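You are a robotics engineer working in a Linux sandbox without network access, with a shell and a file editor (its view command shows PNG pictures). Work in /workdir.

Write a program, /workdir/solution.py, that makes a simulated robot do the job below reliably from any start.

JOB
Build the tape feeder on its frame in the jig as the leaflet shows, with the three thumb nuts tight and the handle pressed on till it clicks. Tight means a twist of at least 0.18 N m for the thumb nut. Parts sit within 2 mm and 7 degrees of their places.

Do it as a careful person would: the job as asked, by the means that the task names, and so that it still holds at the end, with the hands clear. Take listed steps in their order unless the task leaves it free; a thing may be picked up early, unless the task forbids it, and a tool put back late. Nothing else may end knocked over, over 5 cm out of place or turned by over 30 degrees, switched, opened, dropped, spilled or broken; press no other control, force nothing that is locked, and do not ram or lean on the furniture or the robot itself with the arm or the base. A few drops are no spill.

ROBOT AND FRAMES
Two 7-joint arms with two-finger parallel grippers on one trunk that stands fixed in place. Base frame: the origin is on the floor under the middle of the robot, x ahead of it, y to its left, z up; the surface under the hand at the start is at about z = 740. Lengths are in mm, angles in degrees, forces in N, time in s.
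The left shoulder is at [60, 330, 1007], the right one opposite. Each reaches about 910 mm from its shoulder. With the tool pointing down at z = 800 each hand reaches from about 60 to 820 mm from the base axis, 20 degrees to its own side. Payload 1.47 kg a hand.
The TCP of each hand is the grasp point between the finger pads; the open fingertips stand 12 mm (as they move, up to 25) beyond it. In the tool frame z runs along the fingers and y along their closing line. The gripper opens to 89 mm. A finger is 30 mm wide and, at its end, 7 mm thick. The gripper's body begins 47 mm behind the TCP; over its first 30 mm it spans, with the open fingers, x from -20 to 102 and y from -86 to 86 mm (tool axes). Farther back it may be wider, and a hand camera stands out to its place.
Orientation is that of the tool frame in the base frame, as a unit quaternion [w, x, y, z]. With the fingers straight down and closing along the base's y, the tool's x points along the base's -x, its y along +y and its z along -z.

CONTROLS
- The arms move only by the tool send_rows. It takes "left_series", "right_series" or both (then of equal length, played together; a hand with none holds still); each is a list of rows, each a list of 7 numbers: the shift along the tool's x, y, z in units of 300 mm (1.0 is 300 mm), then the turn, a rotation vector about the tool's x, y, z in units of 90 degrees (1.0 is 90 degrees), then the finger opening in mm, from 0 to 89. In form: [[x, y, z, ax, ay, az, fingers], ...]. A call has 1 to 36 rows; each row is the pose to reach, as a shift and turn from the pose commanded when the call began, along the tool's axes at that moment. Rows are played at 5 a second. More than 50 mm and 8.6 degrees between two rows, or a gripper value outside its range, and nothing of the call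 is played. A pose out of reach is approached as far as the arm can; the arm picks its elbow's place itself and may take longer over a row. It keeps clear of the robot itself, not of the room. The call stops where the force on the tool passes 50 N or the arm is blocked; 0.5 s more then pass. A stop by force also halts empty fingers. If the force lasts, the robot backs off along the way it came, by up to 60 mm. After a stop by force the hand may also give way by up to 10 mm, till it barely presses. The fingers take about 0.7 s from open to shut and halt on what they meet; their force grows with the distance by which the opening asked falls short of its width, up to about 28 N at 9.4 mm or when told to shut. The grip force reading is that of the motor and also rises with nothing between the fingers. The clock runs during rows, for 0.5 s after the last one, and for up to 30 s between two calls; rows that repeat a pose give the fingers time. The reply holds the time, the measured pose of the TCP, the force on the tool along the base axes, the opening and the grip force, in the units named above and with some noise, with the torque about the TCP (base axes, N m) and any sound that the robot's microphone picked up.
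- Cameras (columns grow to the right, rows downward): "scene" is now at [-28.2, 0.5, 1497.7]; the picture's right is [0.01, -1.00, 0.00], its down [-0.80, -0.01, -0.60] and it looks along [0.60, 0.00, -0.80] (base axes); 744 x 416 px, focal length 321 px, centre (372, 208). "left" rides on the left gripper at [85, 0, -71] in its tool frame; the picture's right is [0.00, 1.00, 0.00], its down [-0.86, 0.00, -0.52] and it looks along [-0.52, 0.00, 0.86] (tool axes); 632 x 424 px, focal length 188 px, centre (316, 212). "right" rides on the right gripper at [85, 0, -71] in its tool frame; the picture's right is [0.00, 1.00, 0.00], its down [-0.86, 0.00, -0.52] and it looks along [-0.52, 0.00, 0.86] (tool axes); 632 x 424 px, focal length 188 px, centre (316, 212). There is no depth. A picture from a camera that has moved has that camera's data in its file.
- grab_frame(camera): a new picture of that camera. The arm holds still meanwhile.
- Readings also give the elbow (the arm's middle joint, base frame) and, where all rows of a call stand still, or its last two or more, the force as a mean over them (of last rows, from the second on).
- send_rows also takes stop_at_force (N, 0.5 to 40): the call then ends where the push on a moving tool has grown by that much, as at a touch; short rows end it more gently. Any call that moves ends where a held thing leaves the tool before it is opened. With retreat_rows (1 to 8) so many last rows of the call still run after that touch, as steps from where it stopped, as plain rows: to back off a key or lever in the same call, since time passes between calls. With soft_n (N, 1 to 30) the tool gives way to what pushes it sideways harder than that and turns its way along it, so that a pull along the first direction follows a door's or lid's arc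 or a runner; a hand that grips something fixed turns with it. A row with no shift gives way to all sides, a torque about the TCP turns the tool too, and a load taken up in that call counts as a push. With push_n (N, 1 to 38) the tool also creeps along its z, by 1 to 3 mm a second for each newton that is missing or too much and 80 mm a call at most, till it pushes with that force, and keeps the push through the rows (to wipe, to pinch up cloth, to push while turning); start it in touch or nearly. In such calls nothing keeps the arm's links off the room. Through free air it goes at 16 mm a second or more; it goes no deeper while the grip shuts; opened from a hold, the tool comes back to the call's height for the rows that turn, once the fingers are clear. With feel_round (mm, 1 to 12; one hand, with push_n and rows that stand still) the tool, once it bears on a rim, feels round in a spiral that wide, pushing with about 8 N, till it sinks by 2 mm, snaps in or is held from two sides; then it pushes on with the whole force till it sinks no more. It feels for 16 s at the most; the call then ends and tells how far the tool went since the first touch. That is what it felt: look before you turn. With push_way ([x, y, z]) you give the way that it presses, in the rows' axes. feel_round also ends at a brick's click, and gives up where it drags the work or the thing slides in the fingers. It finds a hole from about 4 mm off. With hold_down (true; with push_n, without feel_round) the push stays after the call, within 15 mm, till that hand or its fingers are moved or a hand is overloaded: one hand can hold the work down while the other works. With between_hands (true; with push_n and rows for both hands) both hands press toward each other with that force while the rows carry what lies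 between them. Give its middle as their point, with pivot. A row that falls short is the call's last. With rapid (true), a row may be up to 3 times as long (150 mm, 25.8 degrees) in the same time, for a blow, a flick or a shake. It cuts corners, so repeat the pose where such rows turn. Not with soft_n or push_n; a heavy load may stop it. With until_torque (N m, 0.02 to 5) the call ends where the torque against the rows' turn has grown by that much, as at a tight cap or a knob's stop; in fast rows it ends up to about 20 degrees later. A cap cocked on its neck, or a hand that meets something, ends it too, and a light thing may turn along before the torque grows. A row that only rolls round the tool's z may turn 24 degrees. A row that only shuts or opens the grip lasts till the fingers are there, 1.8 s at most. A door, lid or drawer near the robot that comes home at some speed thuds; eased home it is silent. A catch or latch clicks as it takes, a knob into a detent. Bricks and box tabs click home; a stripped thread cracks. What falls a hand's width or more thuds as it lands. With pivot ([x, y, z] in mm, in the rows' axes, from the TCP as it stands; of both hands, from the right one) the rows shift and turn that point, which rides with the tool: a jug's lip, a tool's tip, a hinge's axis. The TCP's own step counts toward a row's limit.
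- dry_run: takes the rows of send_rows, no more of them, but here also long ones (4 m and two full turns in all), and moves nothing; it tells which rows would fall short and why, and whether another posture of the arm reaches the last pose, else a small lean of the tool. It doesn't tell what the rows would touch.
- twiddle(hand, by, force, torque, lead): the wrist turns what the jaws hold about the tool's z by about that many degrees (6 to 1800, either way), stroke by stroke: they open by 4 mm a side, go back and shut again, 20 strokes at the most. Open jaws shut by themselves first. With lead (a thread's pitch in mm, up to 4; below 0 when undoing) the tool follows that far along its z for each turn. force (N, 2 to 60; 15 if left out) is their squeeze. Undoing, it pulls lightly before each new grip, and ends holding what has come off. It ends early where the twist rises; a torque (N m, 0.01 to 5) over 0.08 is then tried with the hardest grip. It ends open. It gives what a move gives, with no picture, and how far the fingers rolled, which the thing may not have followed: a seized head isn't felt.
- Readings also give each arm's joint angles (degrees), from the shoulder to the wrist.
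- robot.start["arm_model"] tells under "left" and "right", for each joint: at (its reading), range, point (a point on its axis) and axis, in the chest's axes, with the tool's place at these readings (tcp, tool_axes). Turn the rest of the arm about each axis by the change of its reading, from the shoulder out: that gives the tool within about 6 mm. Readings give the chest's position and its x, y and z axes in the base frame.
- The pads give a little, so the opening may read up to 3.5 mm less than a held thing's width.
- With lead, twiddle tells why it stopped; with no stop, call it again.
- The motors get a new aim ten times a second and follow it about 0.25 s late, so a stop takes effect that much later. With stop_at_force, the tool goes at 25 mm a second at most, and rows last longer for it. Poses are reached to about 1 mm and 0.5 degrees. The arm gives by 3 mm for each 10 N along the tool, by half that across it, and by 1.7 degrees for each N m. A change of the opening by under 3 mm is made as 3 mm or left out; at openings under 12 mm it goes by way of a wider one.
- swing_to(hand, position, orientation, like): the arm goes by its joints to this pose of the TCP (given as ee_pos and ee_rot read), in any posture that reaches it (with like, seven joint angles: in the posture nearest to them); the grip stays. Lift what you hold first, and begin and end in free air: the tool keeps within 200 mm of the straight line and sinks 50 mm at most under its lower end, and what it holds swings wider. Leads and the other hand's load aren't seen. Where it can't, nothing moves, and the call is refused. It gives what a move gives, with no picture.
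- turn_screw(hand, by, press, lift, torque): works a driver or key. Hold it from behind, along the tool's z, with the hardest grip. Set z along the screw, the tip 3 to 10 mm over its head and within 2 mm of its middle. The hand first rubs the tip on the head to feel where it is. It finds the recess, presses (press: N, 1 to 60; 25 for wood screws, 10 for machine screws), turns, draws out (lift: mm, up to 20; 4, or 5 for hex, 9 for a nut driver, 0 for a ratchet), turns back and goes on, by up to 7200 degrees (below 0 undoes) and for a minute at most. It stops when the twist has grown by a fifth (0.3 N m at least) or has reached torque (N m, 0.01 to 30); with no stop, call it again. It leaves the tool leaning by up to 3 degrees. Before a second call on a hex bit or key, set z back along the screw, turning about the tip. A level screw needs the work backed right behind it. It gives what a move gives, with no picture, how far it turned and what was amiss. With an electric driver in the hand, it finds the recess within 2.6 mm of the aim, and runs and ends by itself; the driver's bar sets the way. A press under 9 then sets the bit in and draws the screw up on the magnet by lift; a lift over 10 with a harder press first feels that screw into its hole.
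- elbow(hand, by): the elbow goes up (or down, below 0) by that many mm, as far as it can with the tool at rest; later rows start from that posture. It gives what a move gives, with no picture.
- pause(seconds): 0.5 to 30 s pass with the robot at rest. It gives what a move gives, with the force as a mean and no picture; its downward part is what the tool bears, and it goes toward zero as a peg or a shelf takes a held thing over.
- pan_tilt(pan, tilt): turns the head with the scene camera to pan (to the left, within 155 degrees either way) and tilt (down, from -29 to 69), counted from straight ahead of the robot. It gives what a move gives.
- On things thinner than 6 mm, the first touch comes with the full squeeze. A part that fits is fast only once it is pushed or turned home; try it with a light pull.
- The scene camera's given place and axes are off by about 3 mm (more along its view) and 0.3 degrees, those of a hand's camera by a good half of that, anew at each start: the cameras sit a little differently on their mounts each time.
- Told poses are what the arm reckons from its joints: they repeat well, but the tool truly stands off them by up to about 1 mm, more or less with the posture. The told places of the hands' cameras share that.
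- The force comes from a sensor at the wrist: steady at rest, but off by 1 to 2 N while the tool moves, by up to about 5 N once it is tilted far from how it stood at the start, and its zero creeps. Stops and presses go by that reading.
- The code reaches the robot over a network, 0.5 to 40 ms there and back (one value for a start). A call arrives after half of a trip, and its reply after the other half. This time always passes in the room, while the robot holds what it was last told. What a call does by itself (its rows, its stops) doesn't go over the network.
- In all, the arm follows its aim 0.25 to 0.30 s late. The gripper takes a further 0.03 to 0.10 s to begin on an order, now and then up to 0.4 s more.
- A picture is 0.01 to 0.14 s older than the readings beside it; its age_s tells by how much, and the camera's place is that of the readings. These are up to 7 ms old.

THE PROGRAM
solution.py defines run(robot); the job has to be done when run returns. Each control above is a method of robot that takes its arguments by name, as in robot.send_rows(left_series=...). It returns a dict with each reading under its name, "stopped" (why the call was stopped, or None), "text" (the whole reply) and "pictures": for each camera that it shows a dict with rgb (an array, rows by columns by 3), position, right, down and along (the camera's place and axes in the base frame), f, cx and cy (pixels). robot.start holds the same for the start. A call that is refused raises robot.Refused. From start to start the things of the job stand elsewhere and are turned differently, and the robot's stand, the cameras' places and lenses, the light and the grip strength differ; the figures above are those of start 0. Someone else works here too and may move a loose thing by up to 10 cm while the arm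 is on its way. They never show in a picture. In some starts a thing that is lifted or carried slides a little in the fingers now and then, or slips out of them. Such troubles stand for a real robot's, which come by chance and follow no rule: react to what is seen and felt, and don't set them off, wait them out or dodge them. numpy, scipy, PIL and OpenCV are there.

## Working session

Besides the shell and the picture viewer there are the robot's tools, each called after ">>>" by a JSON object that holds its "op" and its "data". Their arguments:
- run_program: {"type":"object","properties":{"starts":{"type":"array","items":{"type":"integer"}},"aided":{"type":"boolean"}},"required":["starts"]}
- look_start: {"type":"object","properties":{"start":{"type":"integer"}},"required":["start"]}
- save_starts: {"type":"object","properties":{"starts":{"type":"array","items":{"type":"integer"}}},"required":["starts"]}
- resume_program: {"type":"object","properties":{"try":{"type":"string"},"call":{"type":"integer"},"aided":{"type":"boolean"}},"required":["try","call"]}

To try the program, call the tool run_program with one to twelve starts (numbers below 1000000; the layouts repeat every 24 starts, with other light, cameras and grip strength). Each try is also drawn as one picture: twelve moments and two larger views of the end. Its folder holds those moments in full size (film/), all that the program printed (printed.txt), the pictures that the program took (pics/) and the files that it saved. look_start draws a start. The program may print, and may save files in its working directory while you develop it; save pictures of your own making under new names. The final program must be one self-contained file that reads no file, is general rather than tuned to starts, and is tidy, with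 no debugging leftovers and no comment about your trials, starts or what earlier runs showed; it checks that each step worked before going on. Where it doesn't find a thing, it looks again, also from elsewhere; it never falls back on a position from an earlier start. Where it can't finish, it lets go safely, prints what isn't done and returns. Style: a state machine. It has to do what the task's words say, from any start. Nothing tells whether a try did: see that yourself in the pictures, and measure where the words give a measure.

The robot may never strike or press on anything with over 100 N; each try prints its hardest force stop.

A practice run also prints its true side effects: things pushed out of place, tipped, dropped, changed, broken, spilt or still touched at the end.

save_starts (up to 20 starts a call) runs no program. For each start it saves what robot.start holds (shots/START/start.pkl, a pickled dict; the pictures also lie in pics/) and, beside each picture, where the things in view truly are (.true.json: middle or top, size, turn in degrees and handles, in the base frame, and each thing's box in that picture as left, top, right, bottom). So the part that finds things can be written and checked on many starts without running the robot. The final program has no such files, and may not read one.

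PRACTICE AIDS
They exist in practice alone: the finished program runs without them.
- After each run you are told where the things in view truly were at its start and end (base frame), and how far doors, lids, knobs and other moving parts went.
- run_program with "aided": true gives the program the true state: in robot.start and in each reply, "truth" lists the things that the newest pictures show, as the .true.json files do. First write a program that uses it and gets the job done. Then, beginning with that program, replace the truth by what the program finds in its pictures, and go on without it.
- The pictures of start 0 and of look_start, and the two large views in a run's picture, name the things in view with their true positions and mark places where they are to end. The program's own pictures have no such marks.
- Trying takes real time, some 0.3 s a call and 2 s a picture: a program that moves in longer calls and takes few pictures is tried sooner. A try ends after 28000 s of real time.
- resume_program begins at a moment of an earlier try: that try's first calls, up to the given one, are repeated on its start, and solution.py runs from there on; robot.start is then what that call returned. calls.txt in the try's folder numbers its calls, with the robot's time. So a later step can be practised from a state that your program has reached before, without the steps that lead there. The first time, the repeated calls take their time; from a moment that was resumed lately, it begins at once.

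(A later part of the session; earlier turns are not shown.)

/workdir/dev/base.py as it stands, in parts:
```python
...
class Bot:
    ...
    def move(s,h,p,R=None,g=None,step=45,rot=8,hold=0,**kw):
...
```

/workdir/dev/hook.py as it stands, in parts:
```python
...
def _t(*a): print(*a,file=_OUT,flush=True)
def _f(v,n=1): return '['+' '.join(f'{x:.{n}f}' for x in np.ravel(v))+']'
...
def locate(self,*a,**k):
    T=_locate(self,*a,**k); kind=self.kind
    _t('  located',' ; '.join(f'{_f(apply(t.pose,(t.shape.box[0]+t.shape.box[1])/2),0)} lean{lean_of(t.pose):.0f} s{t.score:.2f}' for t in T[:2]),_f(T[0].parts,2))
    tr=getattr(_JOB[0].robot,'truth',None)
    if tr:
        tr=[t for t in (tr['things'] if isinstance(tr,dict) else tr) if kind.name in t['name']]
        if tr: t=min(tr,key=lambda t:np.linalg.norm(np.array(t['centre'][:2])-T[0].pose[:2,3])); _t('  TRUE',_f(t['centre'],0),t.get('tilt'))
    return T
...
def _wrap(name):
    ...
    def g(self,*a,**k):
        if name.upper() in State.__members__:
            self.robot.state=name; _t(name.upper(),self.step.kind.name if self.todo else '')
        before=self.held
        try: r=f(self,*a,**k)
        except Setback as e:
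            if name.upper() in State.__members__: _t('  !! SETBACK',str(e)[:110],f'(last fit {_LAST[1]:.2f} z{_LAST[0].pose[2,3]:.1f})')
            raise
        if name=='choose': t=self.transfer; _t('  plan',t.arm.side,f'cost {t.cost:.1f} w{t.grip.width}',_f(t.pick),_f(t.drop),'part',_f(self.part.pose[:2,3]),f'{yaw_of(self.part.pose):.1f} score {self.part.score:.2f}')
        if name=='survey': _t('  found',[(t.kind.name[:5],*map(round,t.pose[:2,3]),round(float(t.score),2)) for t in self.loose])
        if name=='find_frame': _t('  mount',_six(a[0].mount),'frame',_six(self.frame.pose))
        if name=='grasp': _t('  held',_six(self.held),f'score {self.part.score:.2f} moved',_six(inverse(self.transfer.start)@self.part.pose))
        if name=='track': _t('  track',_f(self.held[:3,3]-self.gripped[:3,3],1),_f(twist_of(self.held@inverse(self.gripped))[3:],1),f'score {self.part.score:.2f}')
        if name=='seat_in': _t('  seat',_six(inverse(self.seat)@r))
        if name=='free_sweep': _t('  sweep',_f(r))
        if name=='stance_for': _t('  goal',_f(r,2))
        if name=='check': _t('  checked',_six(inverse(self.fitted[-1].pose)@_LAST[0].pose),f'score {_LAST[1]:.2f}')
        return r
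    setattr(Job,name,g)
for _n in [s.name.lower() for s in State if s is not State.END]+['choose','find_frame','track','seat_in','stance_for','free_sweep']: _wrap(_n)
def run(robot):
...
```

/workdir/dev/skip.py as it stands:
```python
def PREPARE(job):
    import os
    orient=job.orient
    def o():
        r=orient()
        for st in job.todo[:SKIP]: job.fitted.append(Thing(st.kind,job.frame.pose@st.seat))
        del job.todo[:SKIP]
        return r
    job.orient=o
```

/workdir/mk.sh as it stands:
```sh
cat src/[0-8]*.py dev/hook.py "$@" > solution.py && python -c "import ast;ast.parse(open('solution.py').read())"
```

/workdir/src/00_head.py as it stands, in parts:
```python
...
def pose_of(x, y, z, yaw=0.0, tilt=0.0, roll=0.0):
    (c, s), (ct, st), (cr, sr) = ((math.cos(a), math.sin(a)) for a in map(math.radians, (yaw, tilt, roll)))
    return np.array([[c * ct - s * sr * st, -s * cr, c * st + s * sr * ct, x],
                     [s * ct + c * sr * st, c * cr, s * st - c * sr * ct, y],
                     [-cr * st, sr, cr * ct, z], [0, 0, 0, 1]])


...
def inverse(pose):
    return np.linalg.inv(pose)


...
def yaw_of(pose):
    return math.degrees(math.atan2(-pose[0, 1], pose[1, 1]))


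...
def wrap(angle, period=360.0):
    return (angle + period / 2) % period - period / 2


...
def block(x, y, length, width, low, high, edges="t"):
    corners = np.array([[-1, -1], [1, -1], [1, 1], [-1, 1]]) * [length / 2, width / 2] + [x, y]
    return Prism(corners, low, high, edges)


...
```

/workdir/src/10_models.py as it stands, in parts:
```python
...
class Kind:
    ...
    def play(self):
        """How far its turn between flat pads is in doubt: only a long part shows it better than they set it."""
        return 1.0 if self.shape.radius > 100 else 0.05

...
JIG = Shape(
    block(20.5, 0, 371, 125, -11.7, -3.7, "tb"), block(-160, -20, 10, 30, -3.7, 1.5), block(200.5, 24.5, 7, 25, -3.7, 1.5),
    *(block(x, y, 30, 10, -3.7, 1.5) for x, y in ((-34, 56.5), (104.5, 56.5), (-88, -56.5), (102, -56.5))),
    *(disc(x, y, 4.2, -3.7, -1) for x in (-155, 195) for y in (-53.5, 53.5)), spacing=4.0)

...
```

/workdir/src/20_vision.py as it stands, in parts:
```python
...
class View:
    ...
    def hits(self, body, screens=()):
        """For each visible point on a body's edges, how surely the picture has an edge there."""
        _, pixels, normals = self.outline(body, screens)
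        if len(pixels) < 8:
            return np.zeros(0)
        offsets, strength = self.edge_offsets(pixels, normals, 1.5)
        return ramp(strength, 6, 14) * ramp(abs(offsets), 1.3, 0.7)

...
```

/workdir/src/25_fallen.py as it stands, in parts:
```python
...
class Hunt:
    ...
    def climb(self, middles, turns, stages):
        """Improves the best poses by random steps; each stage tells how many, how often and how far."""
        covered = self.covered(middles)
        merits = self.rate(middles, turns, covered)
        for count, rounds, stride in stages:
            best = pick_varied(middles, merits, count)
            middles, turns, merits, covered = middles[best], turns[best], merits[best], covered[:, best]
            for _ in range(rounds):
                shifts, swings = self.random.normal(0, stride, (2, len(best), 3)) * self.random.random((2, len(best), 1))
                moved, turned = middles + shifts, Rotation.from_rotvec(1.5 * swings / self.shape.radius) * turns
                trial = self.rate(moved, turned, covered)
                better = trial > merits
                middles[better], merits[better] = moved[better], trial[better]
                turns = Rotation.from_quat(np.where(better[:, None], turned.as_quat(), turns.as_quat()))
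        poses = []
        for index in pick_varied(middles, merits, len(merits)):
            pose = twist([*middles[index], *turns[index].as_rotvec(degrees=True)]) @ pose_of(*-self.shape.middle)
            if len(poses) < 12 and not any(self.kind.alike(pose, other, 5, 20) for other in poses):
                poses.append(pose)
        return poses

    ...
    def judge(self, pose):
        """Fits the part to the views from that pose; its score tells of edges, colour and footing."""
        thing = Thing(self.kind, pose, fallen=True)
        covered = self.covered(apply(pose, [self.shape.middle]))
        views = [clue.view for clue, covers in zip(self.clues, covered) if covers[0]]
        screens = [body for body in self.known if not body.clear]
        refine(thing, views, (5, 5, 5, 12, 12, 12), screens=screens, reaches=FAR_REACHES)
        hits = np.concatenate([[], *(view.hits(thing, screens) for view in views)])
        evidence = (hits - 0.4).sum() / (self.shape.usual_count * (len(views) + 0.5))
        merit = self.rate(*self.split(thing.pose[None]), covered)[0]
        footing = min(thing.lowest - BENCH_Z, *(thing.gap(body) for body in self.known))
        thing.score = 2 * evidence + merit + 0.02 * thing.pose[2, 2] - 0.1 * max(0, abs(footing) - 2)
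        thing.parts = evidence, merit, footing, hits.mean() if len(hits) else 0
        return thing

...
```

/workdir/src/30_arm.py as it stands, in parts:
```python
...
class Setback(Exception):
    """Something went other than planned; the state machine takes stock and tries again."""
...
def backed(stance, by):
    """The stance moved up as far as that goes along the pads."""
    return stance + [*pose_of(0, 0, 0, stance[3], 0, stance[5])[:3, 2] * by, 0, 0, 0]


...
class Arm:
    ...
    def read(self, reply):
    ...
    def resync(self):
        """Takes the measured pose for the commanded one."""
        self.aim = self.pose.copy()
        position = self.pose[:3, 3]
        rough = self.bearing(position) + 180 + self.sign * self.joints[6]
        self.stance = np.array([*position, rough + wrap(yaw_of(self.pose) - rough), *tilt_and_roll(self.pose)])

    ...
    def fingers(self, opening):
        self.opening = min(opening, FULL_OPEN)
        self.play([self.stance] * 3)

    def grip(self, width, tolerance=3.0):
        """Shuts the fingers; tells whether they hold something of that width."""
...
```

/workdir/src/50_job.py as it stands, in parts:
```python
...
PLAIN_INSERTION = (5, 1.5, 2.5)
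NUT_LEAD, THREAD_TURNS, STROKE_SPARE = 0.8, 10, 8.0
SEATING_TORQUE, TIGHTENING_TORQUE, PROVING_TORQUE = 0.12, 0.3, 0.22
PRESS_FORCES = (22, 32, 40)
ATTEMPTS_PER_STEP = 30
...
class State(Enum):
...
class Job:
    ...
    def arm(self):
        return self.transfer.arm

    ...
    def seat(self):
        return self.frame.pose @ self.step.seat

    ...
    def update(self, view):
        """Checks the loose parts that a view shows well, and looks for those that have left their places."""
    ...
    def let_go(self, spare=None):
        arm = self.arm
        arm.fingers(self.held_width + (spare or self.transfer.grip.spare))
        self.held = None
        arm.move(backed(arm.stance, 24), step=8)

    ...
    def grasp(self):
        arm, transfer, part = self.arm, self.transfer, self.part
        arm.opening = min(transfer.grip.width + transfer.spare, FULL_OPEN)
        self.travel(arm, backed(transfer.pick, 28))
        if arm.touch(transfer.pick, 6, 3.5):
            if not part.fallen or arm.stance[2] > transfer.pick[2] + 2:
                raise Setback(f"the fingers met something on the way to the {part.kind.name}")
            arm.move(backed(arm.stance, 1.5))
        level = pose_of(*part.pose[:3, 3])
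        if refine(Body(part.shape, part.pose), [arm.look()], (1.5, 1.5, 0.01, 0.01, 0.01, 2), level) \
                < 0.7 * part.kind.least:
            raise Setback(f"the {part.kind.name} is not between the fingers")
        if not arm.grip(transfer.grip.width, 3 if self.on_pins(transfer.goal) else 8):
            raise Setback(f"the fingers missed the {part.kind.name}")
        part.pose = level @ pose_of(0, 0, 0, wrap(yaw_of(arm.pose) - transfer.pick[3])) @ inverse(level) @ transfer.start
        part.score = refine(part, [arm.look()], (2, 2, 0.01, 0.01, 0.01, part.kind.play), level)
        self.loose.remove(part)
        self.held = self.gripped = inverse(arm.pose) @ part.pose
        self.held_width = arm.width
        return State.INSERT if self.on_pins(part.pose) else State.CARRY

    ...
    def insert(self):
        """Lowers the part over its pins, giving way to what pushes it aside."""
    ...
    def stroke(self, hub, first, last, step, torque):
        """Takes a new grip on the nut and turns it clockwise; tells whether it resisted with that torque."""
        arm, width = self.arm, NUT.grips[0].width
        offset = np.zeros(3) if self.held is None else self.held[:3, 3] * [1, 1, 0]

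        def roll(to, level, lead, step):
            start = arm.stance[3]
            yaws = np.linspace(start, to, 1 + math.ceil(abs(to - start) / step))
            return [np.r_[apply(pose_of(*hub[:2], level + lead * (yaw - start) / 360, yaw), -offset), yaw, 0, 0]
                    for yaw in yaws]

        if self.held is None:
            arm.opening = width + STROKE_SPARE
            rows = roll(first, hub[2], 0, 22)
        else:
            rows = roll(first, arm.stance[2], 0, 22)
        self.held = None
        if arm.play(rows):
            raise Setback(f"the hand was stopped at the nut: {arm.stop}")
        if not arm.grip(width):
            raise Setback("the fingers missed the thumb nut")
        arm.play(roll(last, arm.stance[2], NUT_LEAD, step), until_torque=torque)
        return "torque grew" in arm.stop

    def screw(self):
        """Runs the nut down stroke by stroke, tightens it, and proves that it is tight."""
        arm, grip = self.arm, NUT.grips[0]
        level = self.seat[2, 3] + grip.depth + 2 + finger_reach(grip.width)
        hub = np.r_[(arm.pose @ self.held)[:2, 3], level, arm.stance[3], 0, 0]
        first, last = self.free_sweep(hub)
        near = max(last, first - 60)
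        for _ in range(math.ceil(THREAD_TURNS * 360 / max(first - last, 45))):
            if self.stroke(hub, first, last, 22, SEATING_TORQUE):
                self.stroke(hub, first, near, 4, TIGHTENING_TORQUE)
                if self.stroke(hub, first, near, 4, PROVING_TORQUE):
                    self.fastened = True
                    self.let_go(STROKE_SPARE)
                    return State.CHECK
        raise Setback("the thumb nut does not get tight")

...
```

>>> {"op": "run_program", "data": {"starts": [96], "aided": true}}

```text
start 96: the program ran to its end; ended at 568 s after 349 calls; force stops 0; side effects: none; picture: runs/036_start96/film.png
truly, at the start (base frame, mm): white gear middle [741.0, 450.0, 751.0], turned 120.0 degrees; yellow gear middle [586.0, 223.0, 747.0], turned -114.0 degrees; sprocket wheel middle [726.0, 193.0, 745.0], turned -100.0 degrees; stepper drive middle [640.0, 503.0, 751.0], turned 125.0 degrees; feeder control card middle [345.0, 104.0, 746.0], turned -87.0 degrees; guide roller middle [654.0, 237.0, 750.0], turned 93.0 degrees; guide roller middle [511.0, 222.0, 750.0], turned -21.0 degrees; peel wheel middle [743.0, -240.0, 749.0], turned 21.0 degrees; pinch wheel middle [611.0, -372.0, 749.0], turned -141.0 degrees; latch lever middle [551.0, -466.0, 749.0], turned 146.0 degrees; feeder side cover middle [703.0, -25.0, 748.0], turned -87.0 degrees; thumb nut middle [430.0, -189.0, 747.0], turned 51.0 degrees; thumb nut middle [390.0, -50.0, 747.0], turned -39.0 degrees; thumb nut middle [573.0, -278.0, 747.0], turned -10.0 degrees; feeder handle middle [563.0, -230.0, 753.0], turned -4.0 degrees; feeder frame middle [576.0, -2.0, 766.0], turned -90.0 degrees
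truly, at the end (base frame, mm): white gear middle [741.0, 450.0, 751.0], turned 120.0 degrees; yellow gear middle [586.0, 223.0, 747.0], turned -114.0 degrees; sprocket wheel middle [726.0, 193.0, 745.0], turned -100.0 degrees; stepper drive middle [640.0, 503.0, 751.0], turned 125.0 degrees; feeder control card middle [345.0, 104.0, 746.0], turned -87.0 degrees; guide roller middle [654.0, 237.0, 750.0], turned 93.0 degrees; guide roller middle [511.0, 222.0, 750.0], turned -21.0 degrees; peel wheel middle [743.0, -240.0, 749.0], turned 21.0 degrees; pinch wheel middle [611.0, -372.0, 749.0], turned -141.0 degrees; latch lever middle [551.0, -466.0, 749.0], turned 146.0 degrees; feeder side cover middle [576.0, 20.0, 782.0], turned -90.0 degrees; thumb nut middle [430.0, -189.0, 747.0], turned 51.0 degrees; thumb nut middle [545.0, 160.0, 784.0], turned -59.0 degrees; thumb nut middle [608.0, -20.0, 784.0], turned -37.0 degrees; feeder handle middle [563.0, -230.0, 753.0], turned -4.0 degrees
side cover fitted
  stroke step 22 torque 0.12 stop True turned -128.0 Tz -0.19 yaw -46.0
  stroke step 4 torque 0.3 stop True turned -27.7 Tz -0.13 yaw -56.0
  stroke step 4 torque 0.22 stop True turned -1.4 Tz -0.25 yaw -55.0
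{'name': 'thumb nut', 'centre': [544.0, 160.0, 784.0], 'size': [26.0, 26.0, 14.0], 'yaw': -55.0, 'tilt': 0, 'foot_top_z': [777.0, 791.0]}
 undo
10.0
  stroke step 1 torque 0.05 stop True turned -29.1 Tz -0.05 yaw -19.0
  stroke step 1 torque 0.05 stop True turned -1.6 Tz -0.05 yaw -21.0
  stroke step 1 torque 0.08 stop True turned -4.2 Tz -0.03 yaw -25.0
  stroke step 1 torque 0.12 stop True turned -9.3 Tz -0.07 yaw -35.0
  stroke step 1 torque 0.15 stop True turned -0.4 Tz -0.08 yaw -36.0
  stroke step 1 torque 0.18 stop True turned -6.9 Tz -0.01 yaw -42.0
  stroke step 1 torque 0.22 stop True turned -0.2 Tz -0.04 yaw -42.0
  stroke step 1 torque 0.26 stop True turned -1.6 Tz -0.05 yaw -44.0
  stroke step 1 torque 0.3 stop True turned -22.8 Tz -0.08 yaw -53.0
  stroke step 1 torque 0.35 stop True turned -4.4 Tz -0.10 yaw -54.0
  stroke step 1 torque 0.4 stop False turned -34.0 Tz 0.31 yaw -59.0

thumb nut fitted
  stroke step 22 torque 0.12 stop True turned -71.2 Tz -0.13 yaw -12.0
  stroke step 4 torque 0.3 stop True turned -14.3 Tz -0.24 yaw -20.0
  stroke step 4 torque 0.22 stop True turned 0.2 Tz -0.06 yaw -20.0
 undo
51.0
  stroke step 1 torque 0.05 stop False turned -34.0 Tz 0.03 yaw 17.0
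  stroke step 1 torque 0.05 stop True turned -2.4 Tz -0.03 yaw 14.0
  stroke step 1 torque 0.08 stop True turned -11.3 Tz -0.02 yaw 3.0
  stroke step 1 torque 0.12 stop True turned -11.1 Tz -0.15 yaw -8.0
  stroke step 1 torque 0.15 stop True turned -14.3 Tz -0.13 yaw -21.0
  stroke step 1 torque 0.18 stop False turned -34.0 Tz 0.12 yaw -30.0
  stroke step 1 torque 0.22 stop True turned -0.1 Tz -0.06 yaw -30.0
  stroke step 1 torque 0.26 stop True turned 0.1 Tz -0.11 yaw -30.0
  stroke step 1 torque 0.3 stop False turned -34.0 Tz 0.31 yaw -33.0
  stroke step 1 torque 0.35 stop True turned -3.0 Tz -0.05 yaw -34.0
  stroke step 1 torque 0.4 stop False turned -34.0 Tz 0.33 yaw -37.0

thumb nut fitted
done
```

```bash
cd /workdir && for d in runs/02[5-7]* runs/03[235]*; do echo -n "$(basename $d | cut -d_ -f2):$(grep -ho ' w25\.[0-9]/[0-9.]*' $d/trace.txt | cut -d/ -f2 | sort -n | awk '{a[NR]=$1}END{print a[int(NR/2)+1]}') "; done; echo
cat > dev/torque.py <<'EOF'
SKIP=10
_screw=Job.screw; _stroke=Job.stroke
def _true(self):
    rep=self.robot.grab_frame(camera=self.arm.side); tr=rep['truth']; tr=tr['things'] if isinstance(tr,dict) else tr
    return min((t for t in tr if 'nut' in t['name']),key=lambda t:np.linalg.norm(np.array(t['centre'][:2])-self.seat[:2,3]))
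_H={}
def _stroke2(self,hub,first,last,step,torque,series=0):
    r=_stroke(self,hub,first,last,step,torque); _H.update(hub=hub,first=first); s=self.arm.side
    T=[self.robot.pause(seconds=0.5)[s+'_wrist_torque'][2] for _ in range(series)]
    if r or step<22: print(f'  step {step} tq {torque} {"STOP" if r else ""} turned {self.arm.stance[3]-first:.0f} Tz {self.arm.torque[2]:.2f}',T or '','yaw',_true(self)['yaw'])
    return r
Job.stroke=_stroke2
def _screw2(self):
    r=_screw(self); arm=self.arm; hub,first=_H['hub'],_H['first']
    arm.move(backed(arm.stance,-24),step=8)
    print(' undo'); _stroke(self,hub,first-70,first,8,2); print(_true(self)['yaw'])
    if len(self.todo)==3:
        for i in range(14): _stroke2(self,hub,first,first-10,2,2,3)
        for step in (4,4,8,8,20): _stroke2(self,hub,first,first-60,step,2,3)
    else:
        arm.fingers(34); arm.move(hub)
        for tq in (0.1,0.14,0.18,0.22,0.26,0.3,0.4):
            rep=self.robot.twiddle(hand=arm.side,by=90,force=15,torque=tq,lead=0.8); arm.read(rep); arm.resync()
            print('  twiddle',tq,rep.get('fingers rolled'),rep.get('strokes'),(rep['stopped'] or '')[:60],'yaw',_true(self)['yaw'])
        for step in (4,4,8): _stroke2(self,hub,first,first-60,step,2,3)
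    print(arm.heard)
    self.let_go(STROKE_SPARE)
    if len(self.todo)==3: del self.todo[1:]
    return r
Job.screw=_screw2
EOF
sh mk.sh dev/torque.py dev/skip.py
```

```text
start65: start66:0.0 start67:28.0 start68: start69:27.9 start70: start72:27.9 start73:27.9 start74: start75:27.9 start76:27.9 start77:28.0 start78:27.9 start79:27.9 start80: start81: start82:27.9 start83:27.9 start84:27.9 start85:27.9 start86:27.9 start87:27.9 start88:27.9 start89:27.9 start110: start112:27.9 start90:27.9 start91:27.9 start92:27.9 start93:28.0 start110:27.9 start134:27.9 start94:27.9 start95:27.9 start96:27.9 start97:27.9 start100:27.9 start98:27.9 start99:27.9 
```

>>> {"op": "run_program", "data": {"starts": [96], "aided": true}}

```text
start 96: the program ran to its end; ended at 689 s after 447 calls; force stops 0; side effects: none; picture: runs/037_start96/film.png
truly, at the start (base frame, mm): white gear middle [741.0, 450.0, 751.0], turned 120.0 degrees; yellow gear middle [586.0, 223.0, 747.0], turned -114.0 degrees; sprocket wheel middle [726.0, 193.0, 745.0], turned -100.0 degrees; stepper drive middle [640.0, 503.0, 751.0], turned 125.0 degrees; feeder control card middle [345.0, 104.0, 746.0], turned -87.0 degrees; guide roller middle [654.0, 237.0, 750.0], turned 93.0 degrees; guide roller middle [511.0, 222.0, 750.0], turned -21.0 degrees; peel wheel middle [743.0, -240.0, 749.0], turned 21.0 degrees; pinch wheel middle [611.0, -372.0, 749.0], turned -141.0 degrees; latch lever middle [551.0, -466.0, 749.0], turned 146.0 degrees; feeder side cover middle [703.0, -25.0, 748.0], turned -87.0 degrees; thumb nut middle [430.0, -189.0, 747.0], turned 51.0 degrees; thumb nut middle [390.0, -50.0, 747.0], turned -39.0 degrees; thumb nut middle [573.0, -278.0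, 747.0], turned -10.0 degrees; feeder handle middle [563.0, -230.0, 753.0], turned -4.0 degrees; feeder frame middle [576.0, -2.0, 766.0], turned -90.0 degrees
truly, at the end (base frame, mm): white gear middle [741.0, 450.0, 751.0], turned 120.0 degrees; yellow gear middle [586.0, 223.0, 747.0], turned -114.0 degrees; sprocket wheel middle [726.0, 193.0, 745.0], turned -100.0 degrees; stepper drive middle [640.0, 503.0, 751.0], turned 125.0 degrees; feeder control card middle [345.0, 104.0, 746.0], turned -87.0 degrees; guide roller middle [654.0, 237.0, 750.0], turned 93.0 degrees; guide roller middle [511.0, 222.0, 750.0], turned -21.0 degrees; peel wheel middle [743.0, -240.0, 749.0], turned 21.0 degrees; pinch wheel middle [611.0, -372.0, 749.0], turned -141.0 degrees; latch lever middle [551.0, -466.0, 749.0], turned 146.0 degrees; feeder side cover middle [576.0, 19.0, 782.0], turned -90.0 degrees; thumb nut middle [608.0, -20.0, 784.0], turned 34.0 degrees; thumb nut middle [545.0, 160.0, 784.0], turned -63.0 degrees; thumb nut middle [573.0, -278.0, 747.0], turned -10.0 degrees; feeder handle middle [563.0, -230.0, 753.0], turned -4.0 degrees
 fitted
CARRY: the left arm did not get through: stopped in row 7 (left hand): the held thing left the tool; the commanded pose is now the measured one
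  step 22 tq 0.12 STOP turned -127 Tz 0.03  yaw -26.0
  step 4 tq 0.3 STOP turned -20 Tz -0.14  yaw -47.0
  step 4 tq 0.22 STOP turned -0 Tz -0.17  yaw -48.0
 undo
12.0
  twiddle 0.1 37.0 2 the twist at the wrist rose to the torque asked for yaw -34.0
  twiddle 0.14 1.0 2 the twist at the wrist rose to the torque asked for yaw -39.0
  twiddle 0.18 1.0 2 the twist at the wrist rose to the torque asked for yaw -48.0
  twiddle 0.22 1.0 2 the twist at the wrist rose to the torque asked for yaw -50.0
  twiddle 0.26 1.0 2 the twist at the wrist rose to the torque asked for yaw -52.0
  twiddle 0.3 1.0 2 the twist at the wrist rose to the torque asked for yaw -54.0
  twiddle 0.4 1.0 2 the twist at the wrist rose to the torque asked for yaw -56.0
  step 4 tq 2  turned -60 Tz 0.29 [0.1, 0.03, 0.0] yaw -59.0
  step 4 tq 2  turned -60 Tz 0.26 [0.14, 0.0, 0.11] yaw -61.0
  step 8 tq 2  turned -60 Tz 0.22 [0.1, 0.13, 0.08] yaw -63.0

thumb nut fitted
  step 22 tq 0.12 STOP turned -86 Tz -0.07  yaw 62.0
  step 4 tq 0.3 STOP turned -13 Tz -0.16  yaw 48.0
  step 4 tq 0.22 STOP turned -4 Tz -0.20  yaw 48.0
 undo
118.0
  step 2 tq 2  turned -10 Tz -0.02 [-0.05, -0.05, -0.04] yaw 108.0
  step 2 tq 2  turned -10 Tz 0.01 [-0.01, -0.01, -0.02] yaw 98.0
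  step 2 tq 2  turned -10 Tz -0.04 [-0.04, -0.04, -0.05] yaw 88.0
  step 2 tq 2  turned -10 Tz 0.04 [-0.05, 0.01, -0.02] yaw 78.0
  step 2 tq 2  turned -10 Tz 0.06 [0.06, 0.03, 0.0] yaw 69.0
  step 2 tq 2  turned -10 Tz 0.04 [-0.05, -0.07, 0.01] yaw 59.0
  step 2 tq 2  turned -10 Tz 0.20 [0.17, -0.03, -0.02] yaw 50.0
  step 2 tq 2  turned -10 Tz 0.34 [0.08, 0.07, -0.04] yaw 44.0
  step 2 tq 2  turned -10 Tz 0.16 [0.2, 0.0, 0.05] yaw 44.0
  step 2 tq 2  turned -10 Tz 0.29 [0.14, -0.03, 0.17] yaw 43.0
  step 2 tq 2  turned -10 Tz 0.27 [0.07, -0.07, 0.09] yaw 43.0
  step 2 tq 2  turned -10 Tz 0.22 [0.13, -0.02, 0.04] yaw 42.0
  step 2 tq 2  turned -10 Tz 0.27 [0.13, 0.0, -0.03] yaw 42.0
  step 2 tq 2  turned -10 Tz 0.27 [0.08, 0.16, 0.14] yaw 41.0
  step 4 tq 2  turned -60 Tz 0.20 [-0.02, 0.02, -0.06] yaw 37.0
  step 4 tq 2  turned -60 Tz 0.23 [0.16, 0.13, 0.18] yaw 36.0
  step 8 tq 2  turned -60 Tz 0.16 [-0.01, -0.04, -0.07] yaw 35.0
  step 8 tq 2  turned -60 Tz 0.15 [-0.05, 0.06, -0.19] yaw 34.0
  step 20 tq 2  turned -60 Tz 0.10 [0.11, -0.12, -0.07] yaw 34.0

thumb nut fitted
done
```

```bash
cd /workdir && cp -r src src_bak_037 && cat dev/ed.py && python - <<'EOF'
import sys; sys.path.insert(0,'dev')
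def sub(f,a,b):
    s=open(f).read(); assert s.count(a)==1,(f,a,s.count(a)); open(f,'w').write(s.replace(a,b))
J='src/50_job.py'
sub(J,'''NUT_LEAD, THREAD_TURNS, STROKE_SPARE = 0.8, 10, 8.0
SEATING_TORQUE, TIGHTENING_TORQUE, PROVING_TORQUE = 0.12, 0.3, 0.22
''','''NUT_LEAD, THREAD_TURNS, STROKE_SPARE = 0.8, 12, 8.0
SEATED_TORQUE, TIGHT_TORQUE, UTMOST_TORQUE = 0.12, 0.2, 0.55    # N m
TIGHT_STROKES = 3               # so many slow strokes must end with the torque of a tight nut
''')
sub(J,'''"""Takes a new grip on the nut and turns it clockwise; tells whether it resisted with that torque."""''',
      '''"""Takes a new grip on the nut and turns it clockwise, up to that torque; tells how hard it resisted."""''')
sub(J,'''        if not arm.grip(width):
            raise Setback("the fingers missed the thumb nut")
        arm.play(roll(last, arm.stance[2], NUT_LEAD, step), until_torque=torque)
        return "torque grew" in arm.stop
''','''        idle = arm.torque[2]
        if not arm.grip(width):
            raise Setback("the fingers missed the thumb nut")
        arm.play(roll(last, arm.stance[2], NUT_LEAD, step), until_torque=torque)
        return torque if "torque grew" in arm.stop else arm.torque[2] - idle
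''')
s=open(J).read()
a=s.index('        near = max(last, first - 60)\n'); b=s.index('        raise Setback("the thumb nut does not get tight")')
s=s[:a]+'''        torque, proofs = 0.0, 0
        for _ in range(math.ceil(THREAD_TURNS * 360 / max(first - last, 45))):
            if torque < SEATED_TORQUE and not proofs:
                torque = self.stroke(hub, first, last, 22, SEATED_TORQUE)
            else:
                torque = self.stroke(hub, first, max(last, first - 45), 2.5, UTMOST_TORQUE)
                proofs += torque >= TIGHT_TORQUE
            if proofs == TIGHT_STROKES:
                self.fastened = True
                self.let_go(STROKE_SPARE)
                return State.CHECK
'''+s[b:]
s=s.replace('"""Runs the nut down stroke by stroke, tightens it, and proves that it is tight."""','"""Runs the nut down in quick strokes, and tightens it in slow ones, as far as the pads can turn it."""')
open(J,'w').write(s)
sub(J,'''        part.pose = level @ pose_of(0, 0, 0, wrap(yaw_of(arm.pose) - transfer.pick[3])) @ inverse(level) @ transfer.start
''','''        squared = pose_of(0, 0, 0, wrap(yaw_of(arm.pose) - transfer.pick[3]))
        part.pose = level @ squared @ inverse(level) @ transfer.start
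''')
FA='src/25_fallen.py'
sub(FA,'''        thing.parts = evidence, merit, footing, hits.mean() if len(hits) else 0
''','')
sub(FA,'''                shifts, swings = self.random.normal(0, stride, (2, len(best), 3)) * self.random.random((2, len(best), 1))
''','''                ways = self.random.normal(0, stride, (2, len(best), 3))
                shifts, swings = ways * self.random.random((2, len(best), 1))
''')
sub('src/10_models.py','''    block(20.5, 0, 371, 125, -11.7, -3.7, "tb"), block(-160, -20, 10, 30, -3.7, 1.5), block(200.5, 24.5, 7, 25, -3.7, 1.5),
''','''    block(20.5, 0, 371, 125, -11.7, -3.7, "tb"),
    block(-160, -20, 10, 30, -3.7, 1.5), block(200.5, 24.5, 7, 25, -3.7, 1.5),
''')
sub('dev/hook.py',",_f(T[0].parts,2))",")")
sub('dev/hook.py',"""        if name=='free_sweep':""","""        if name=='stroke' and (r>0.1 or a[3]<22): _t(f'  twist {r:.2f} step {a[3]}')
        if name=='free_sweep':""")
sub('dev/hook.py',"'stance_for','free_sweep']","'stance_for','free_sweep','stroke']")
EOF
cat > dev/torque.py <<'EOF'
SKIP=10
_screw=Job.screw; _stroke=Job.stroke
def _true(self):
    rep=self.robot.grab_frame(camera=self.arm.side); tr=rep['truth']; tr=tr['things'] if isinstance(tr,dict) else tr
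    return min((t for t in tr if 'nut' in t['name']),key=lambda t:np.linalg.norm(np.array(t['centre'][:2])-self.seat[:2,3]))
_H={'out':[]}
def _stroke2(self,hub,first,last,step,torque):
    r=_stroke(self,hub,first,last,step,torque); _H.update(hub=hub,first=first)
    if r>=0.12 or step<22: _H['out'].append(f'{"F" if step>20 else ""}{r:.2f}@{_true(self)["yaw"]:.0f}')
    return r
Job.stroke=_stroke2
def _screw2(self):
    r=_screw(self); print(self.arm.side,*_H['out'],self.arm.heard); _H['out']=[]
    if len(self.todo)==2: del self.todo[1:]
    return r
Job.screw=_screw2
EOF
sh mk.sh dev/torque.py dev/skip.py
```

```text
import os
os.chdir('/workdir')
H,M,V,FA,A,P,J=('src/'+n+'.py' for n in('00_head','10_models','20_vision','25_fallen','30_arm','40_plan','50_job'))
def sub(f,a,b):
    s=open(f).read(); assert s.count(a)==1,(f,s.count(a),a); open(f,'w').write(s.replace(a,b))
def between(f,a,z,b):
    """replace from the start of a up to (not including) z"""
    s=open(f).read(); assert s.count(a)==1,(f,s.count(a),a); i=s.index(a); k=s.index(z,i+1) if z else len(s); open(f,'w').write(s[:i]+b+s[k:])
```

>>> {"op": "run_program", "data": {"starts": [96,120,122,123,124,144], "aided": true}}

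```text
start 96: the program ran to its end; ended at 626 s after 371 calls; force stops 0; side effects: none; picture: runs/038_start96/film.png
truly, at the start (base frame, mm): white gear middle [741.0, 450.0, 751.0], turned 120.0 degrees; yellow gear middle [586.0, 223.0, 747.0], turned -114.0 degrees; sprocket wheel middle [726.0, 193.0, 745.0], turned -100.0 degrees; stepper drive middle [640.0, 503.0, 751.0], turned 125.0 degrees; feeder control card middle [345.0, 104.0, 746.0], turned -87.0 degrees; guide roller middle [654.0, 237.0, 750.0], turned 93.0 degrees; guide roller middle [511.0, 222.0, 750.0], turned -21.0 degrees; peel wheel middle [743.0, -240.0, 749.0], turned 21.0 degrees; pinch wheel middle [611.0, -372.0, 749.0], turned -141.0 degrees; latch lever middle [551.0, -466.0, 749.0], turned 146.0 degrees; feeder side cover middle [703.0, -25.0, 748.0], turned -87.0 degrees; thumb nut middle [430.0, -189.0, 747.0], turned 51.0 degrees; thumb nut middle [390.0, -50.0, 747.0], turned -39.0 degrees; thumb nut middle [573.0, -278.0, 747.0], turned -10.0 degrees; feeder handle middle [563.0, -230.0, 753.0], turned -4.0 degrees; feeder frame middle [576.0, -2.0, 766.0], turned -90.0 degrees
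truly, at the end (base frame, mm): white gear middle [741.0, 450.0, 751.0], turned 120.0 degrees; yellow gear middle [586.0, 223.0, 747.0], turned -114.0 degrees; sprocket wheel middle [726.0, 193.0, 745.0], turned -100.0 degrees; stepper drive middle [640.0, 503.0, 751.0], turned 125.0 degrees; feeder control card middle [345.0, 104.0, 746.0], turned -87.0 degrees; guide roller middle [654.0, 237.0, 750.0], turned 93.0 degrees; guide roller middle [511.0, 222.0, 750.0], turned -21.0 degrees; peel wheel middle [743.0, -240.0, 749.0], turned 21.0 degrees; pinch wheel middle [611.0, -372.0, 749.0], turned -141.0 degrees; latch lever middle [551.0, -466.0, 749.0], turned 146.0 degrees; feeder side cover middle [576.0, 19.0, 782.0], turned -90.0 degrees; thumb nut middle [608.0, -20.0, 784.0], turned 22.0 degrees; thumb nut middle [545.0, 160.0, 784.0], turned -67.0 degrees; thumb nut middle [576.0, -124.0, 784.0], turned -19.0 degrees; feeder handle middle [563.0, -230.0, 753.0], turned -4.0 degrees
side cover fitted
left F0.14@166 0.01@121 F0.12@-25 0.24@-48 0.18@-52 0.16@-55 0.17@-57 0.18@-60 0.19@-62 0.23@-65 0.30@-67 
thumb nut fitted
left F0.14@-31 0.03@-76 F0.12@52 0.19@29 0.21@27 0.24@26 0.19@24 0.20@22 
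thumb nut fitted
right F0.26@-161 0.00@154 F0.12@4 0.30@-15 0.26@-17 0.36@-19 
thumb nut fitted
done

start 120: the program ran to its end; ended at 610 s after 352 calls; force stops 0; side effects: none; picture: runs/038_start120/film.png
truly, at the start (base frame, mm): white gear middle [741.0, 450.0, 751.0], turned 120.0 degrees; yellow gear middle [586.0, 223.0, 747.0], turned -114.0 degrees; sprocket wheel middle [726.0, 193.0, 745.0], turned -100.0 degrees; stepper drive middle [640.0, 503.0, 751.0], turned 125.0 degrees; feeder control card middle [345.0, 104.0, 746.0], turned -87.0 degrees; guide roller middle [654.0, 237.0, 750.0], turned 93.0 degrees; guide roller middle [511.0, 222.0, 750.0], turned -21.0 degrees; peel wheel middle [743.0, -240.0, 749.0], turned 21.0 degrees; pinch wheel middle [611.0, -372.0, 749.0], turned -141.0 degrees; latch lever middle [550.0, -467.0, 749.0], turned 146.0 degrees; feeder side cover middle [703.0, -25.0, 748.0], turned -87.0 degrees; thumb nut middle [430.0, -189.0, 747.0], turned 51.0 degrees; thumb nut middle [390.0, -50.0, 747.0], turned -39.0 degrees; thumb nut middle [573.0, -278.0, 747.0], turned -10.0 degrees; feeder handle middle [563.0, -230.0, 753.0], turned -4.0 degrees; feeder frame middle [576.0, -2.0, 766.0], turned -90.0 degrees
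truly, at the end (base frame, mm): white gear middle [741.0, 450.0, 751.0], turned 120.0 degrees; yellow gear middle [586.0, 223.0, 747.0], turned -114.0 degrees; sprocket wheel middle [726.0, 193.0, 745.0], turned -100.0 degrees; stepper drive middle [640.0, 503.0, 751.0], turned 125.0 degrees; feeder control card middle [345.0, 104.0, 746.0], turned -87.0 degrees; guide roller middle [654.0, 237.0, 750.0], turned 93.0 degrees; guide roller middle [511.0, 222.0, 750.0], turned -21.0 degrees; peel wheel middle [743.0, -240.0, 749.0], turned 21.0 degrees; pinch wheel middle [611.0, -372.0, 749.0], turned -141.0 degrees; latch lever middle [550.0, -467.0, 749.0], turned 146.0 degrees; feeder side cover middle [576.0, 18.0, 782.0], turned -90.0 degrees; thumb nut middle [608.0, -20.0, 784.0], turned 24.0 degrees; thumb nut middle [545.0, 160.0, 784.0], turned -70.0 degrees; thumb nut middle [576.0, -124.0, 784.0], turned -15.0 degrees; feeder handle middle [563.0, -230.0, 753.0], turned -4.0 degrees
side cover fitted
left F0.32@155 0.02@110 F0.12@-43 0.21@-63 0.26@-67 0.30@-70 
thumb nut fitted
left F0.20@-35 0.02@-80 F0.12@49 0.20@31 0.19@29 0.08@27 0.21@25 0.21@23 
thumb nut fitted
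right F0.25@-157 0.01@159 F0.12@4 0.27@-10 0.29@-13 0.20@-15 
thumb nut fitted
done

start 122: the program ran to its end; ended at 1000 s after 533 calls; force stops 0; side effects: none; picture: runs/038_start122/film.png
truly, at the start (base frame, mm): white gear middle [713.0, 261.0, 751.0], turned -75.0 degrees; yellow gear middle [443.0, 154.0, 747.0], turned 123.0 degrees; sprocket wheel middle [650.0, 374.0, 745.0], turned -163.0 degrees; stepper drive middle [460.0, 7.0, 751.0], turned -145.0 degrees; feeder control card middle [609.0, 142.0, 746.0], turned 33.0 degrees; guide roller middle [445.0, 240.0, 750.0], turned 86.0 degrees; guide roller middle [750.0, 174.0, 750.0], turned 165.0 degrees; peel wheel middle [883.0, -391.0, 749.0], turned 19.0 degrees; pinch wheel middle [374.0, -387.0, 749.0], turned 69.0 degrees; latch lever middle [562.0, -391.0, 749.0], turned 72.0 degrees; feeder side cover middle [739.0, -82.0, 748.0], turned -85.0 degrees; thumb nut middle [792.0, -372.0, 747.0], turned 176.0 degrees; thumb nut middle [369.0, -453.0, 747.0], turned 49.0 degrees; thumb nut middle [697.0, -379.0, 747.0], turned -132.0 degrees; feeder handle middle [723.0, -281.0, 753.0], turned 127.0 degrees; feeder frame middle [576.0, -102.0, 766.0], turned -90.0 degrees
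truly, at the end (base frame, mm): white gear middle [713.0, 261.0, 751.0], turned -75.0 degrees; yellow gear middle [443.0, 154.0, 747.0], turned 123.0 degrees; sprocket wheel middle [650.0, 374.0, 745.0], turned -163.0 degrees; stepper drive middle [460.0, 7.0, 751.0], turned -145.0 degrees; feeder control card middle [609.0, 142.0, 746.0], turned 33.0 degrees; guide roller middle [445.0, 240.0, 750.0], turned 86.0 degrees; peel wheel middle [883.0, -391.0, 749.0], turned 19.0 degrees; pinch wheel middle [374.0, -387.0, 749.0], turned 69.0 degrees; latch lever middle [572.0, -405.0, 749.0], turned 81.0 degrees; feeder side cover middle [576.0, -80.0, 782.0], turned -90.0 degrees; thumb nut middle [571.0, -331.0, 747.0], turned -149.0 degrees; thumb nut middle [545.0, 60.0, 784.0], turned 16.0 degrees; thumb nut middle [608.0, -120.0, 784.0], turned -161.0 degrees; feeder handle middle [723.0, -281.0, 753.0], turned 127.0 degrees
side cover fitted
right F0.32@-115 0.00@-158 F0.12@44 0.24@23 0.22@19 0.28@16 
thumb nut fitted
right F0.24@141 0.04@95 F0.12@-134 0.23@-154 0.20@-156 0.20@-157 0.24@-159 0.25@-161 
thumb nut fitted
CARRY: the right arm did not get through: stopped in row 10 (right hand): the held thing left the tool; the commanded pose is now the measured one
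GRASP: the fingers met something on the way to the thumb nut
GRASP: the fingers met something on the way to the thumb nut
GRASP: the fingers met something on the way to the thumb nut
GRASP: the fingers met something on the way to the thumb nut
GRASP: the fingers met something on the way to the thumb nut
GRASP: the fingers met something on the way to the thumb nut
GRASP: the fingers met something on the way to the thumb nut
GRASP: the fingers met something on the way to the thumb nut
not done: thumb nut, handle

start 123: the program ran to its end; ended at 680 s after 376 calls; force stops 0; side effects: none; picture: runs/038_start123/film.png
truly, at the start (base frame, mm): white gear middle [672.0, 128.0, 751.0], turned -36.0 degrees; yellow gear middle [755.0, 186.0, 747.0], turned -43.0 degrees; sprocket wheel middle [381.0, 220.0, 745.0], turned 22.0 degrees; stepper drive middle [724.0, 385.0, 751.0], turned 45.0 degrees; feeder control card middle [582.0, 241.0, 746.0], turned -179.0 degrees; guide roller middle [437.0, 90.0, 750.0], turned 82.0 degrees; guide roller middle [522.0, 149.0, 750.0], turned 33.0 degrees; peel wheel middle [383.0, -233.0, 749.0], turned 34.0 degrees; pinch wheel middle [491.0, -96.0, 749.0], turned 24.0 degrees; latch lever middle [623.0, -511.0, 749.0], turned 74.0 degrees; feeder side cover middle [734.0, -88.0, 748.0], turned -92.0 degrees; thumb nut middle [775.0, -348.0, 747.0], turned -75.0 degrees; thumb nut middle [599.0, -370.0, 747.0], turned 82.0 degrees; thumb nut middle [353.0, -368.0, 747.0], turned 172.0 degrees; feeder handle middle [425.0, -474.0, 753.0], turned 21.0 degrees; feeder frame middle [576.0, -102.0, 766.0], turned -90.0 degrees
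truly, at the end (base frame, mm): white gear middle [672.0, 128.0, 751.0], turned -36.0 degrees; yellow gear middle [755.0, 186.0, 747.0], turned -43.0 degrees; sprocket wheel middle [381.0, 220.0, 745.0], turned 22.0 degrees; stepper drive middle [724.0, 385.0, 751.0], turned 45.0 degrees; feeder control card middle [582.0, 241.0, 746.0], turned -179.0 degrees; guide roller middle [437.0, 90.0, 750.0], turned 82.0 degrees; guide roller middle [522.0, 149.0, 750.0], turned 33.0 degrees; peel wheel middle [383.0, -233.0, 749.0], turned 34.0 degrees; pinch wheel middle [491.0, -96.0, 749.0], turned 24.0 degrees; latch lever middle [623.0, -511.0, 749.0], turned 74.0 degrees; feeder side cover middle [576.0, -81.0, 782.0], turned -90.0 degrees; thumb nut middle [576.0, -224.0, 784.0], turned -104.0 degrees; thumb nut middle [608.0, -120.0, 784.0], turned 53.0 degrees; thumb nut middle [545.0, 60.0, 784.0], turned 138.0 degrees; feeder handle middle [425.0, -474.0, 753.0], turned 21.0 degrees
GRASP: the side cover is not between the fingers
side cover fitted
right F0.22@10 0.02@-35 F0.12@168 0.27@148 0.23@142 0.27@137 
thumb nut fitted
right F0.24@-9 0.01@-54 F0.12@81 0.25@58 0.27@54 0.20@53 
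thumb nut fitted
right F0.35@118 0.01@73 F0.12@-85 0.19@-97 0.26@-100 0.22@-102 0.24@-104 
thumb nut fitted
done

start 124: the program ran to its end; ended at 650 s after 355 calls; force stops 0; side effects: none; picture: runs/038_start124/film.png
truly, at the start (base frame, mm): white gear middle [625.0, 248.0, 751.0], turned -149.0 degrees; yellow gear middle [397.0, 415.0, 747.0], turned 165.0 degrees; sprocket wheel middle [535.0, 219.0, 745.0], turned -177.0 degrees; stepper drive middle [743.0, 162.0, 751.0], turned -49.0 degrees; feeder control card middle [398.0, 279.0, 746.0], turned -5.0 degrees; guide roller middle [593.0, 404.0, 750.0], turned 13.0 degrees; guide roller middle [690.0, 406.0, 750.0], turned -27.0 degrees; peel wheel middle [635.0, -321.0, 749.0], turned 128.0 degrees; pinch wheel middle [756.0, -315.0, 749.0], turned -99.0 degrees; latch lever middle [709.0, -487.0, 749.0], turned 52.0 degrees; feeder side cover middle [761.0, -70.0, 748.0], turned -83.0 degrees; thumb nut middle [414.0, -12.0, 747.0], turned 159.0 degrees; thumb nut middle [415.0, -247.0, 747.0], turned -163.0 degrees; thumb nut middle [547.0, -306.0, 747.0], turned -159.0 degrees; feeder handle middle [631.0, -397.0, 753.0], turned -177.0 degrees; feeder frame middle [576.0, -2.0, 766.0], turned -90.0 degrees
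truly, at the end (base frame, mm): white gear middle [625.0, 248.0, 751.0], turned -149.0 degrees; yellow gear middle [397.0, 415.0, 747.0], turned 165.0 degrees; sprocket wheel middle [535.0, 219.0, 745.0], turned -177.0 degrees; stepper drive middle [743.0, 162.0, 751.0], turned -49.0 degrees; feeder control card middle [398.0, 279.0, 746.0], turned -5.0 degrees; guide roller middle [593.0, 404.0, 750.0], turned 13.0 degrees; guide roller middle [690.0, 406.0, 750.0], turned -27.0 degrees; peel wheel middle [635.0, -321.0, 749.0], turned 128.0 degrees; pinch wheel middle [756.0, -315.0, 749.0], turned -99.0 degrees; latch lever middle [709.0, -487.0, 749.0], turned 52.0 degrees; feeder side cover middle [576.0, 20.0, 782.0], turned -90.0 degrees; thumb nut middle [545.0, 160.0, 784.0], turned 131.0 degrees; thumb nut middle [608.0, -20.0, 784.0], turned 174.0 degrees; thumb nut middle [577.0, -124.0, 784.0], turned 177.0 degrees; feeder handle middle [631.0, -397.0, 753.0], turned -177.0 degrees
GRASP: the side cover is not between the fingers
side cover fitted
left F0.34@-5 0.02@-50 F0.12@155 0.23@139 0.27@134 0.29@131 
thumb nut fitted
left F0.19@105 0.03@60 F0.12@-162 0.31@178 0.33@176 0.22@174 
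thumb nut fitted
right F0.25@36 0.00@-10 F0.12@-154 0.38@-177 0.25@179 0.28@177 
thumb nut fitted
done

start 144: the program ran to its end; ended at 668 s after 373 calls; force stops 0; side effects: none; picture: runs/038_start144/film.png
truly, at the start (base frame, mm): white gear middle [741.0, 450.0, 751.0], turned 120.0 degrees; yellow gear middle [586.0, 223.0, 747.0], turned -114.0 degrees; sprocket wheel middle [726.0, 193.0, 745.0], turned -100.0 degrees; stepper drive middle [640.0, 503.0, 751.0], turned 125.0 degrees; feeder control card middle [345.0, 104.0, 746.0], turned -87.0 degrees; guide roller middle [654.0, 237.0, 750.0], turned 93.0 degrees; guide roller middle [511.0, 222.0, 750.0], turned -21.0 degrees; peel wheel middle [743.0, -240.0, 749.0], turned 21.0 degrees; pinch wheel middle [611.0, -372.0, 749.0], turned -141.0 degrees; latch lever middle [550.0, -467.0, 749.0], turned 146.0 degrees; feeder side cover middle [703.0, -25.0, 748.0], turned -87.0 degrees; thumb nut middle [430.0, -189.0, 747.0], turned 51.0 degrees; thumb nut middle [390.0, -50.0, 747.0], turned -39.0 degrees; thumb nut middle [573.0, -278.0, 747.0], turned -10.0 degrees; feeder handle middle [563.0, -230.0, 753.0], turned -4.0 degrees; feeder frame middle [576.0, -2.0, 766.0], turned -90.0 degrees
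truly, at the end (base frame, mm): white gear middle [741.0, 450.0, 751.0], turned 120.0 degrees; yellow gear middle [586.0, 223.0, 747.0], turned -114.0 degrees; sprocket wheel middle [726.0, 193.0, 745.0], turned -100.0 degrees; stepper drive middle [640.0, 503.0, 751.0], turned 125.0 degrees; feeder control card middle [345.0, 104.0, 746.0], turned -87.0 degrees; guide roller middle [654.0, 237.0, 750.0], turned 93.0 degrees; guide roller middle [511.0, 222.0, 750.0], turned -21.0 degrees; peel wheel middle [743.0, -240.0, 749.0], turned 21.0 degrees; pinch wheel middle [611.0, -372.0, 749.0], turned -141.0 degrees; latch lever middle [550.0, -467.0, 749.0], turned 146.0 degrees; feeder side cover middle [576.0, 18.0, 782.0], turned -90.0 degrees; thumb nut middle [608.0, -20.0, 784.0], turned 21.0 degrees; thumb nut middle [545.0, 160.0, 784.0], turned -72.0 degrees; thumb nut middle [576.0, -124.0, 784.0], turned -18.0 degrees; feeder handle middle [563.0, -230.0, 753.0], turned -4.0 degrees
GRASP: the side cover is not between the fingers
side cover fitted
left F0.18@160 0.01@115 F0.12@-35 0.12@-58 0.16@-62 0.20@-65 0.27@-67 0.31@-70 0.29@-72 
thumb nut fitted
left F0.23@-33 0.03@-78 F0.12@56 0.19@27 0.21@25 0.20@23 0.31@21 
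thumb nut fitted
right F0.29@-160 0.03@155 F0.12@5 0.27@-14 0.22@-16 0.36@-18 
thumb nut fitted
done
```

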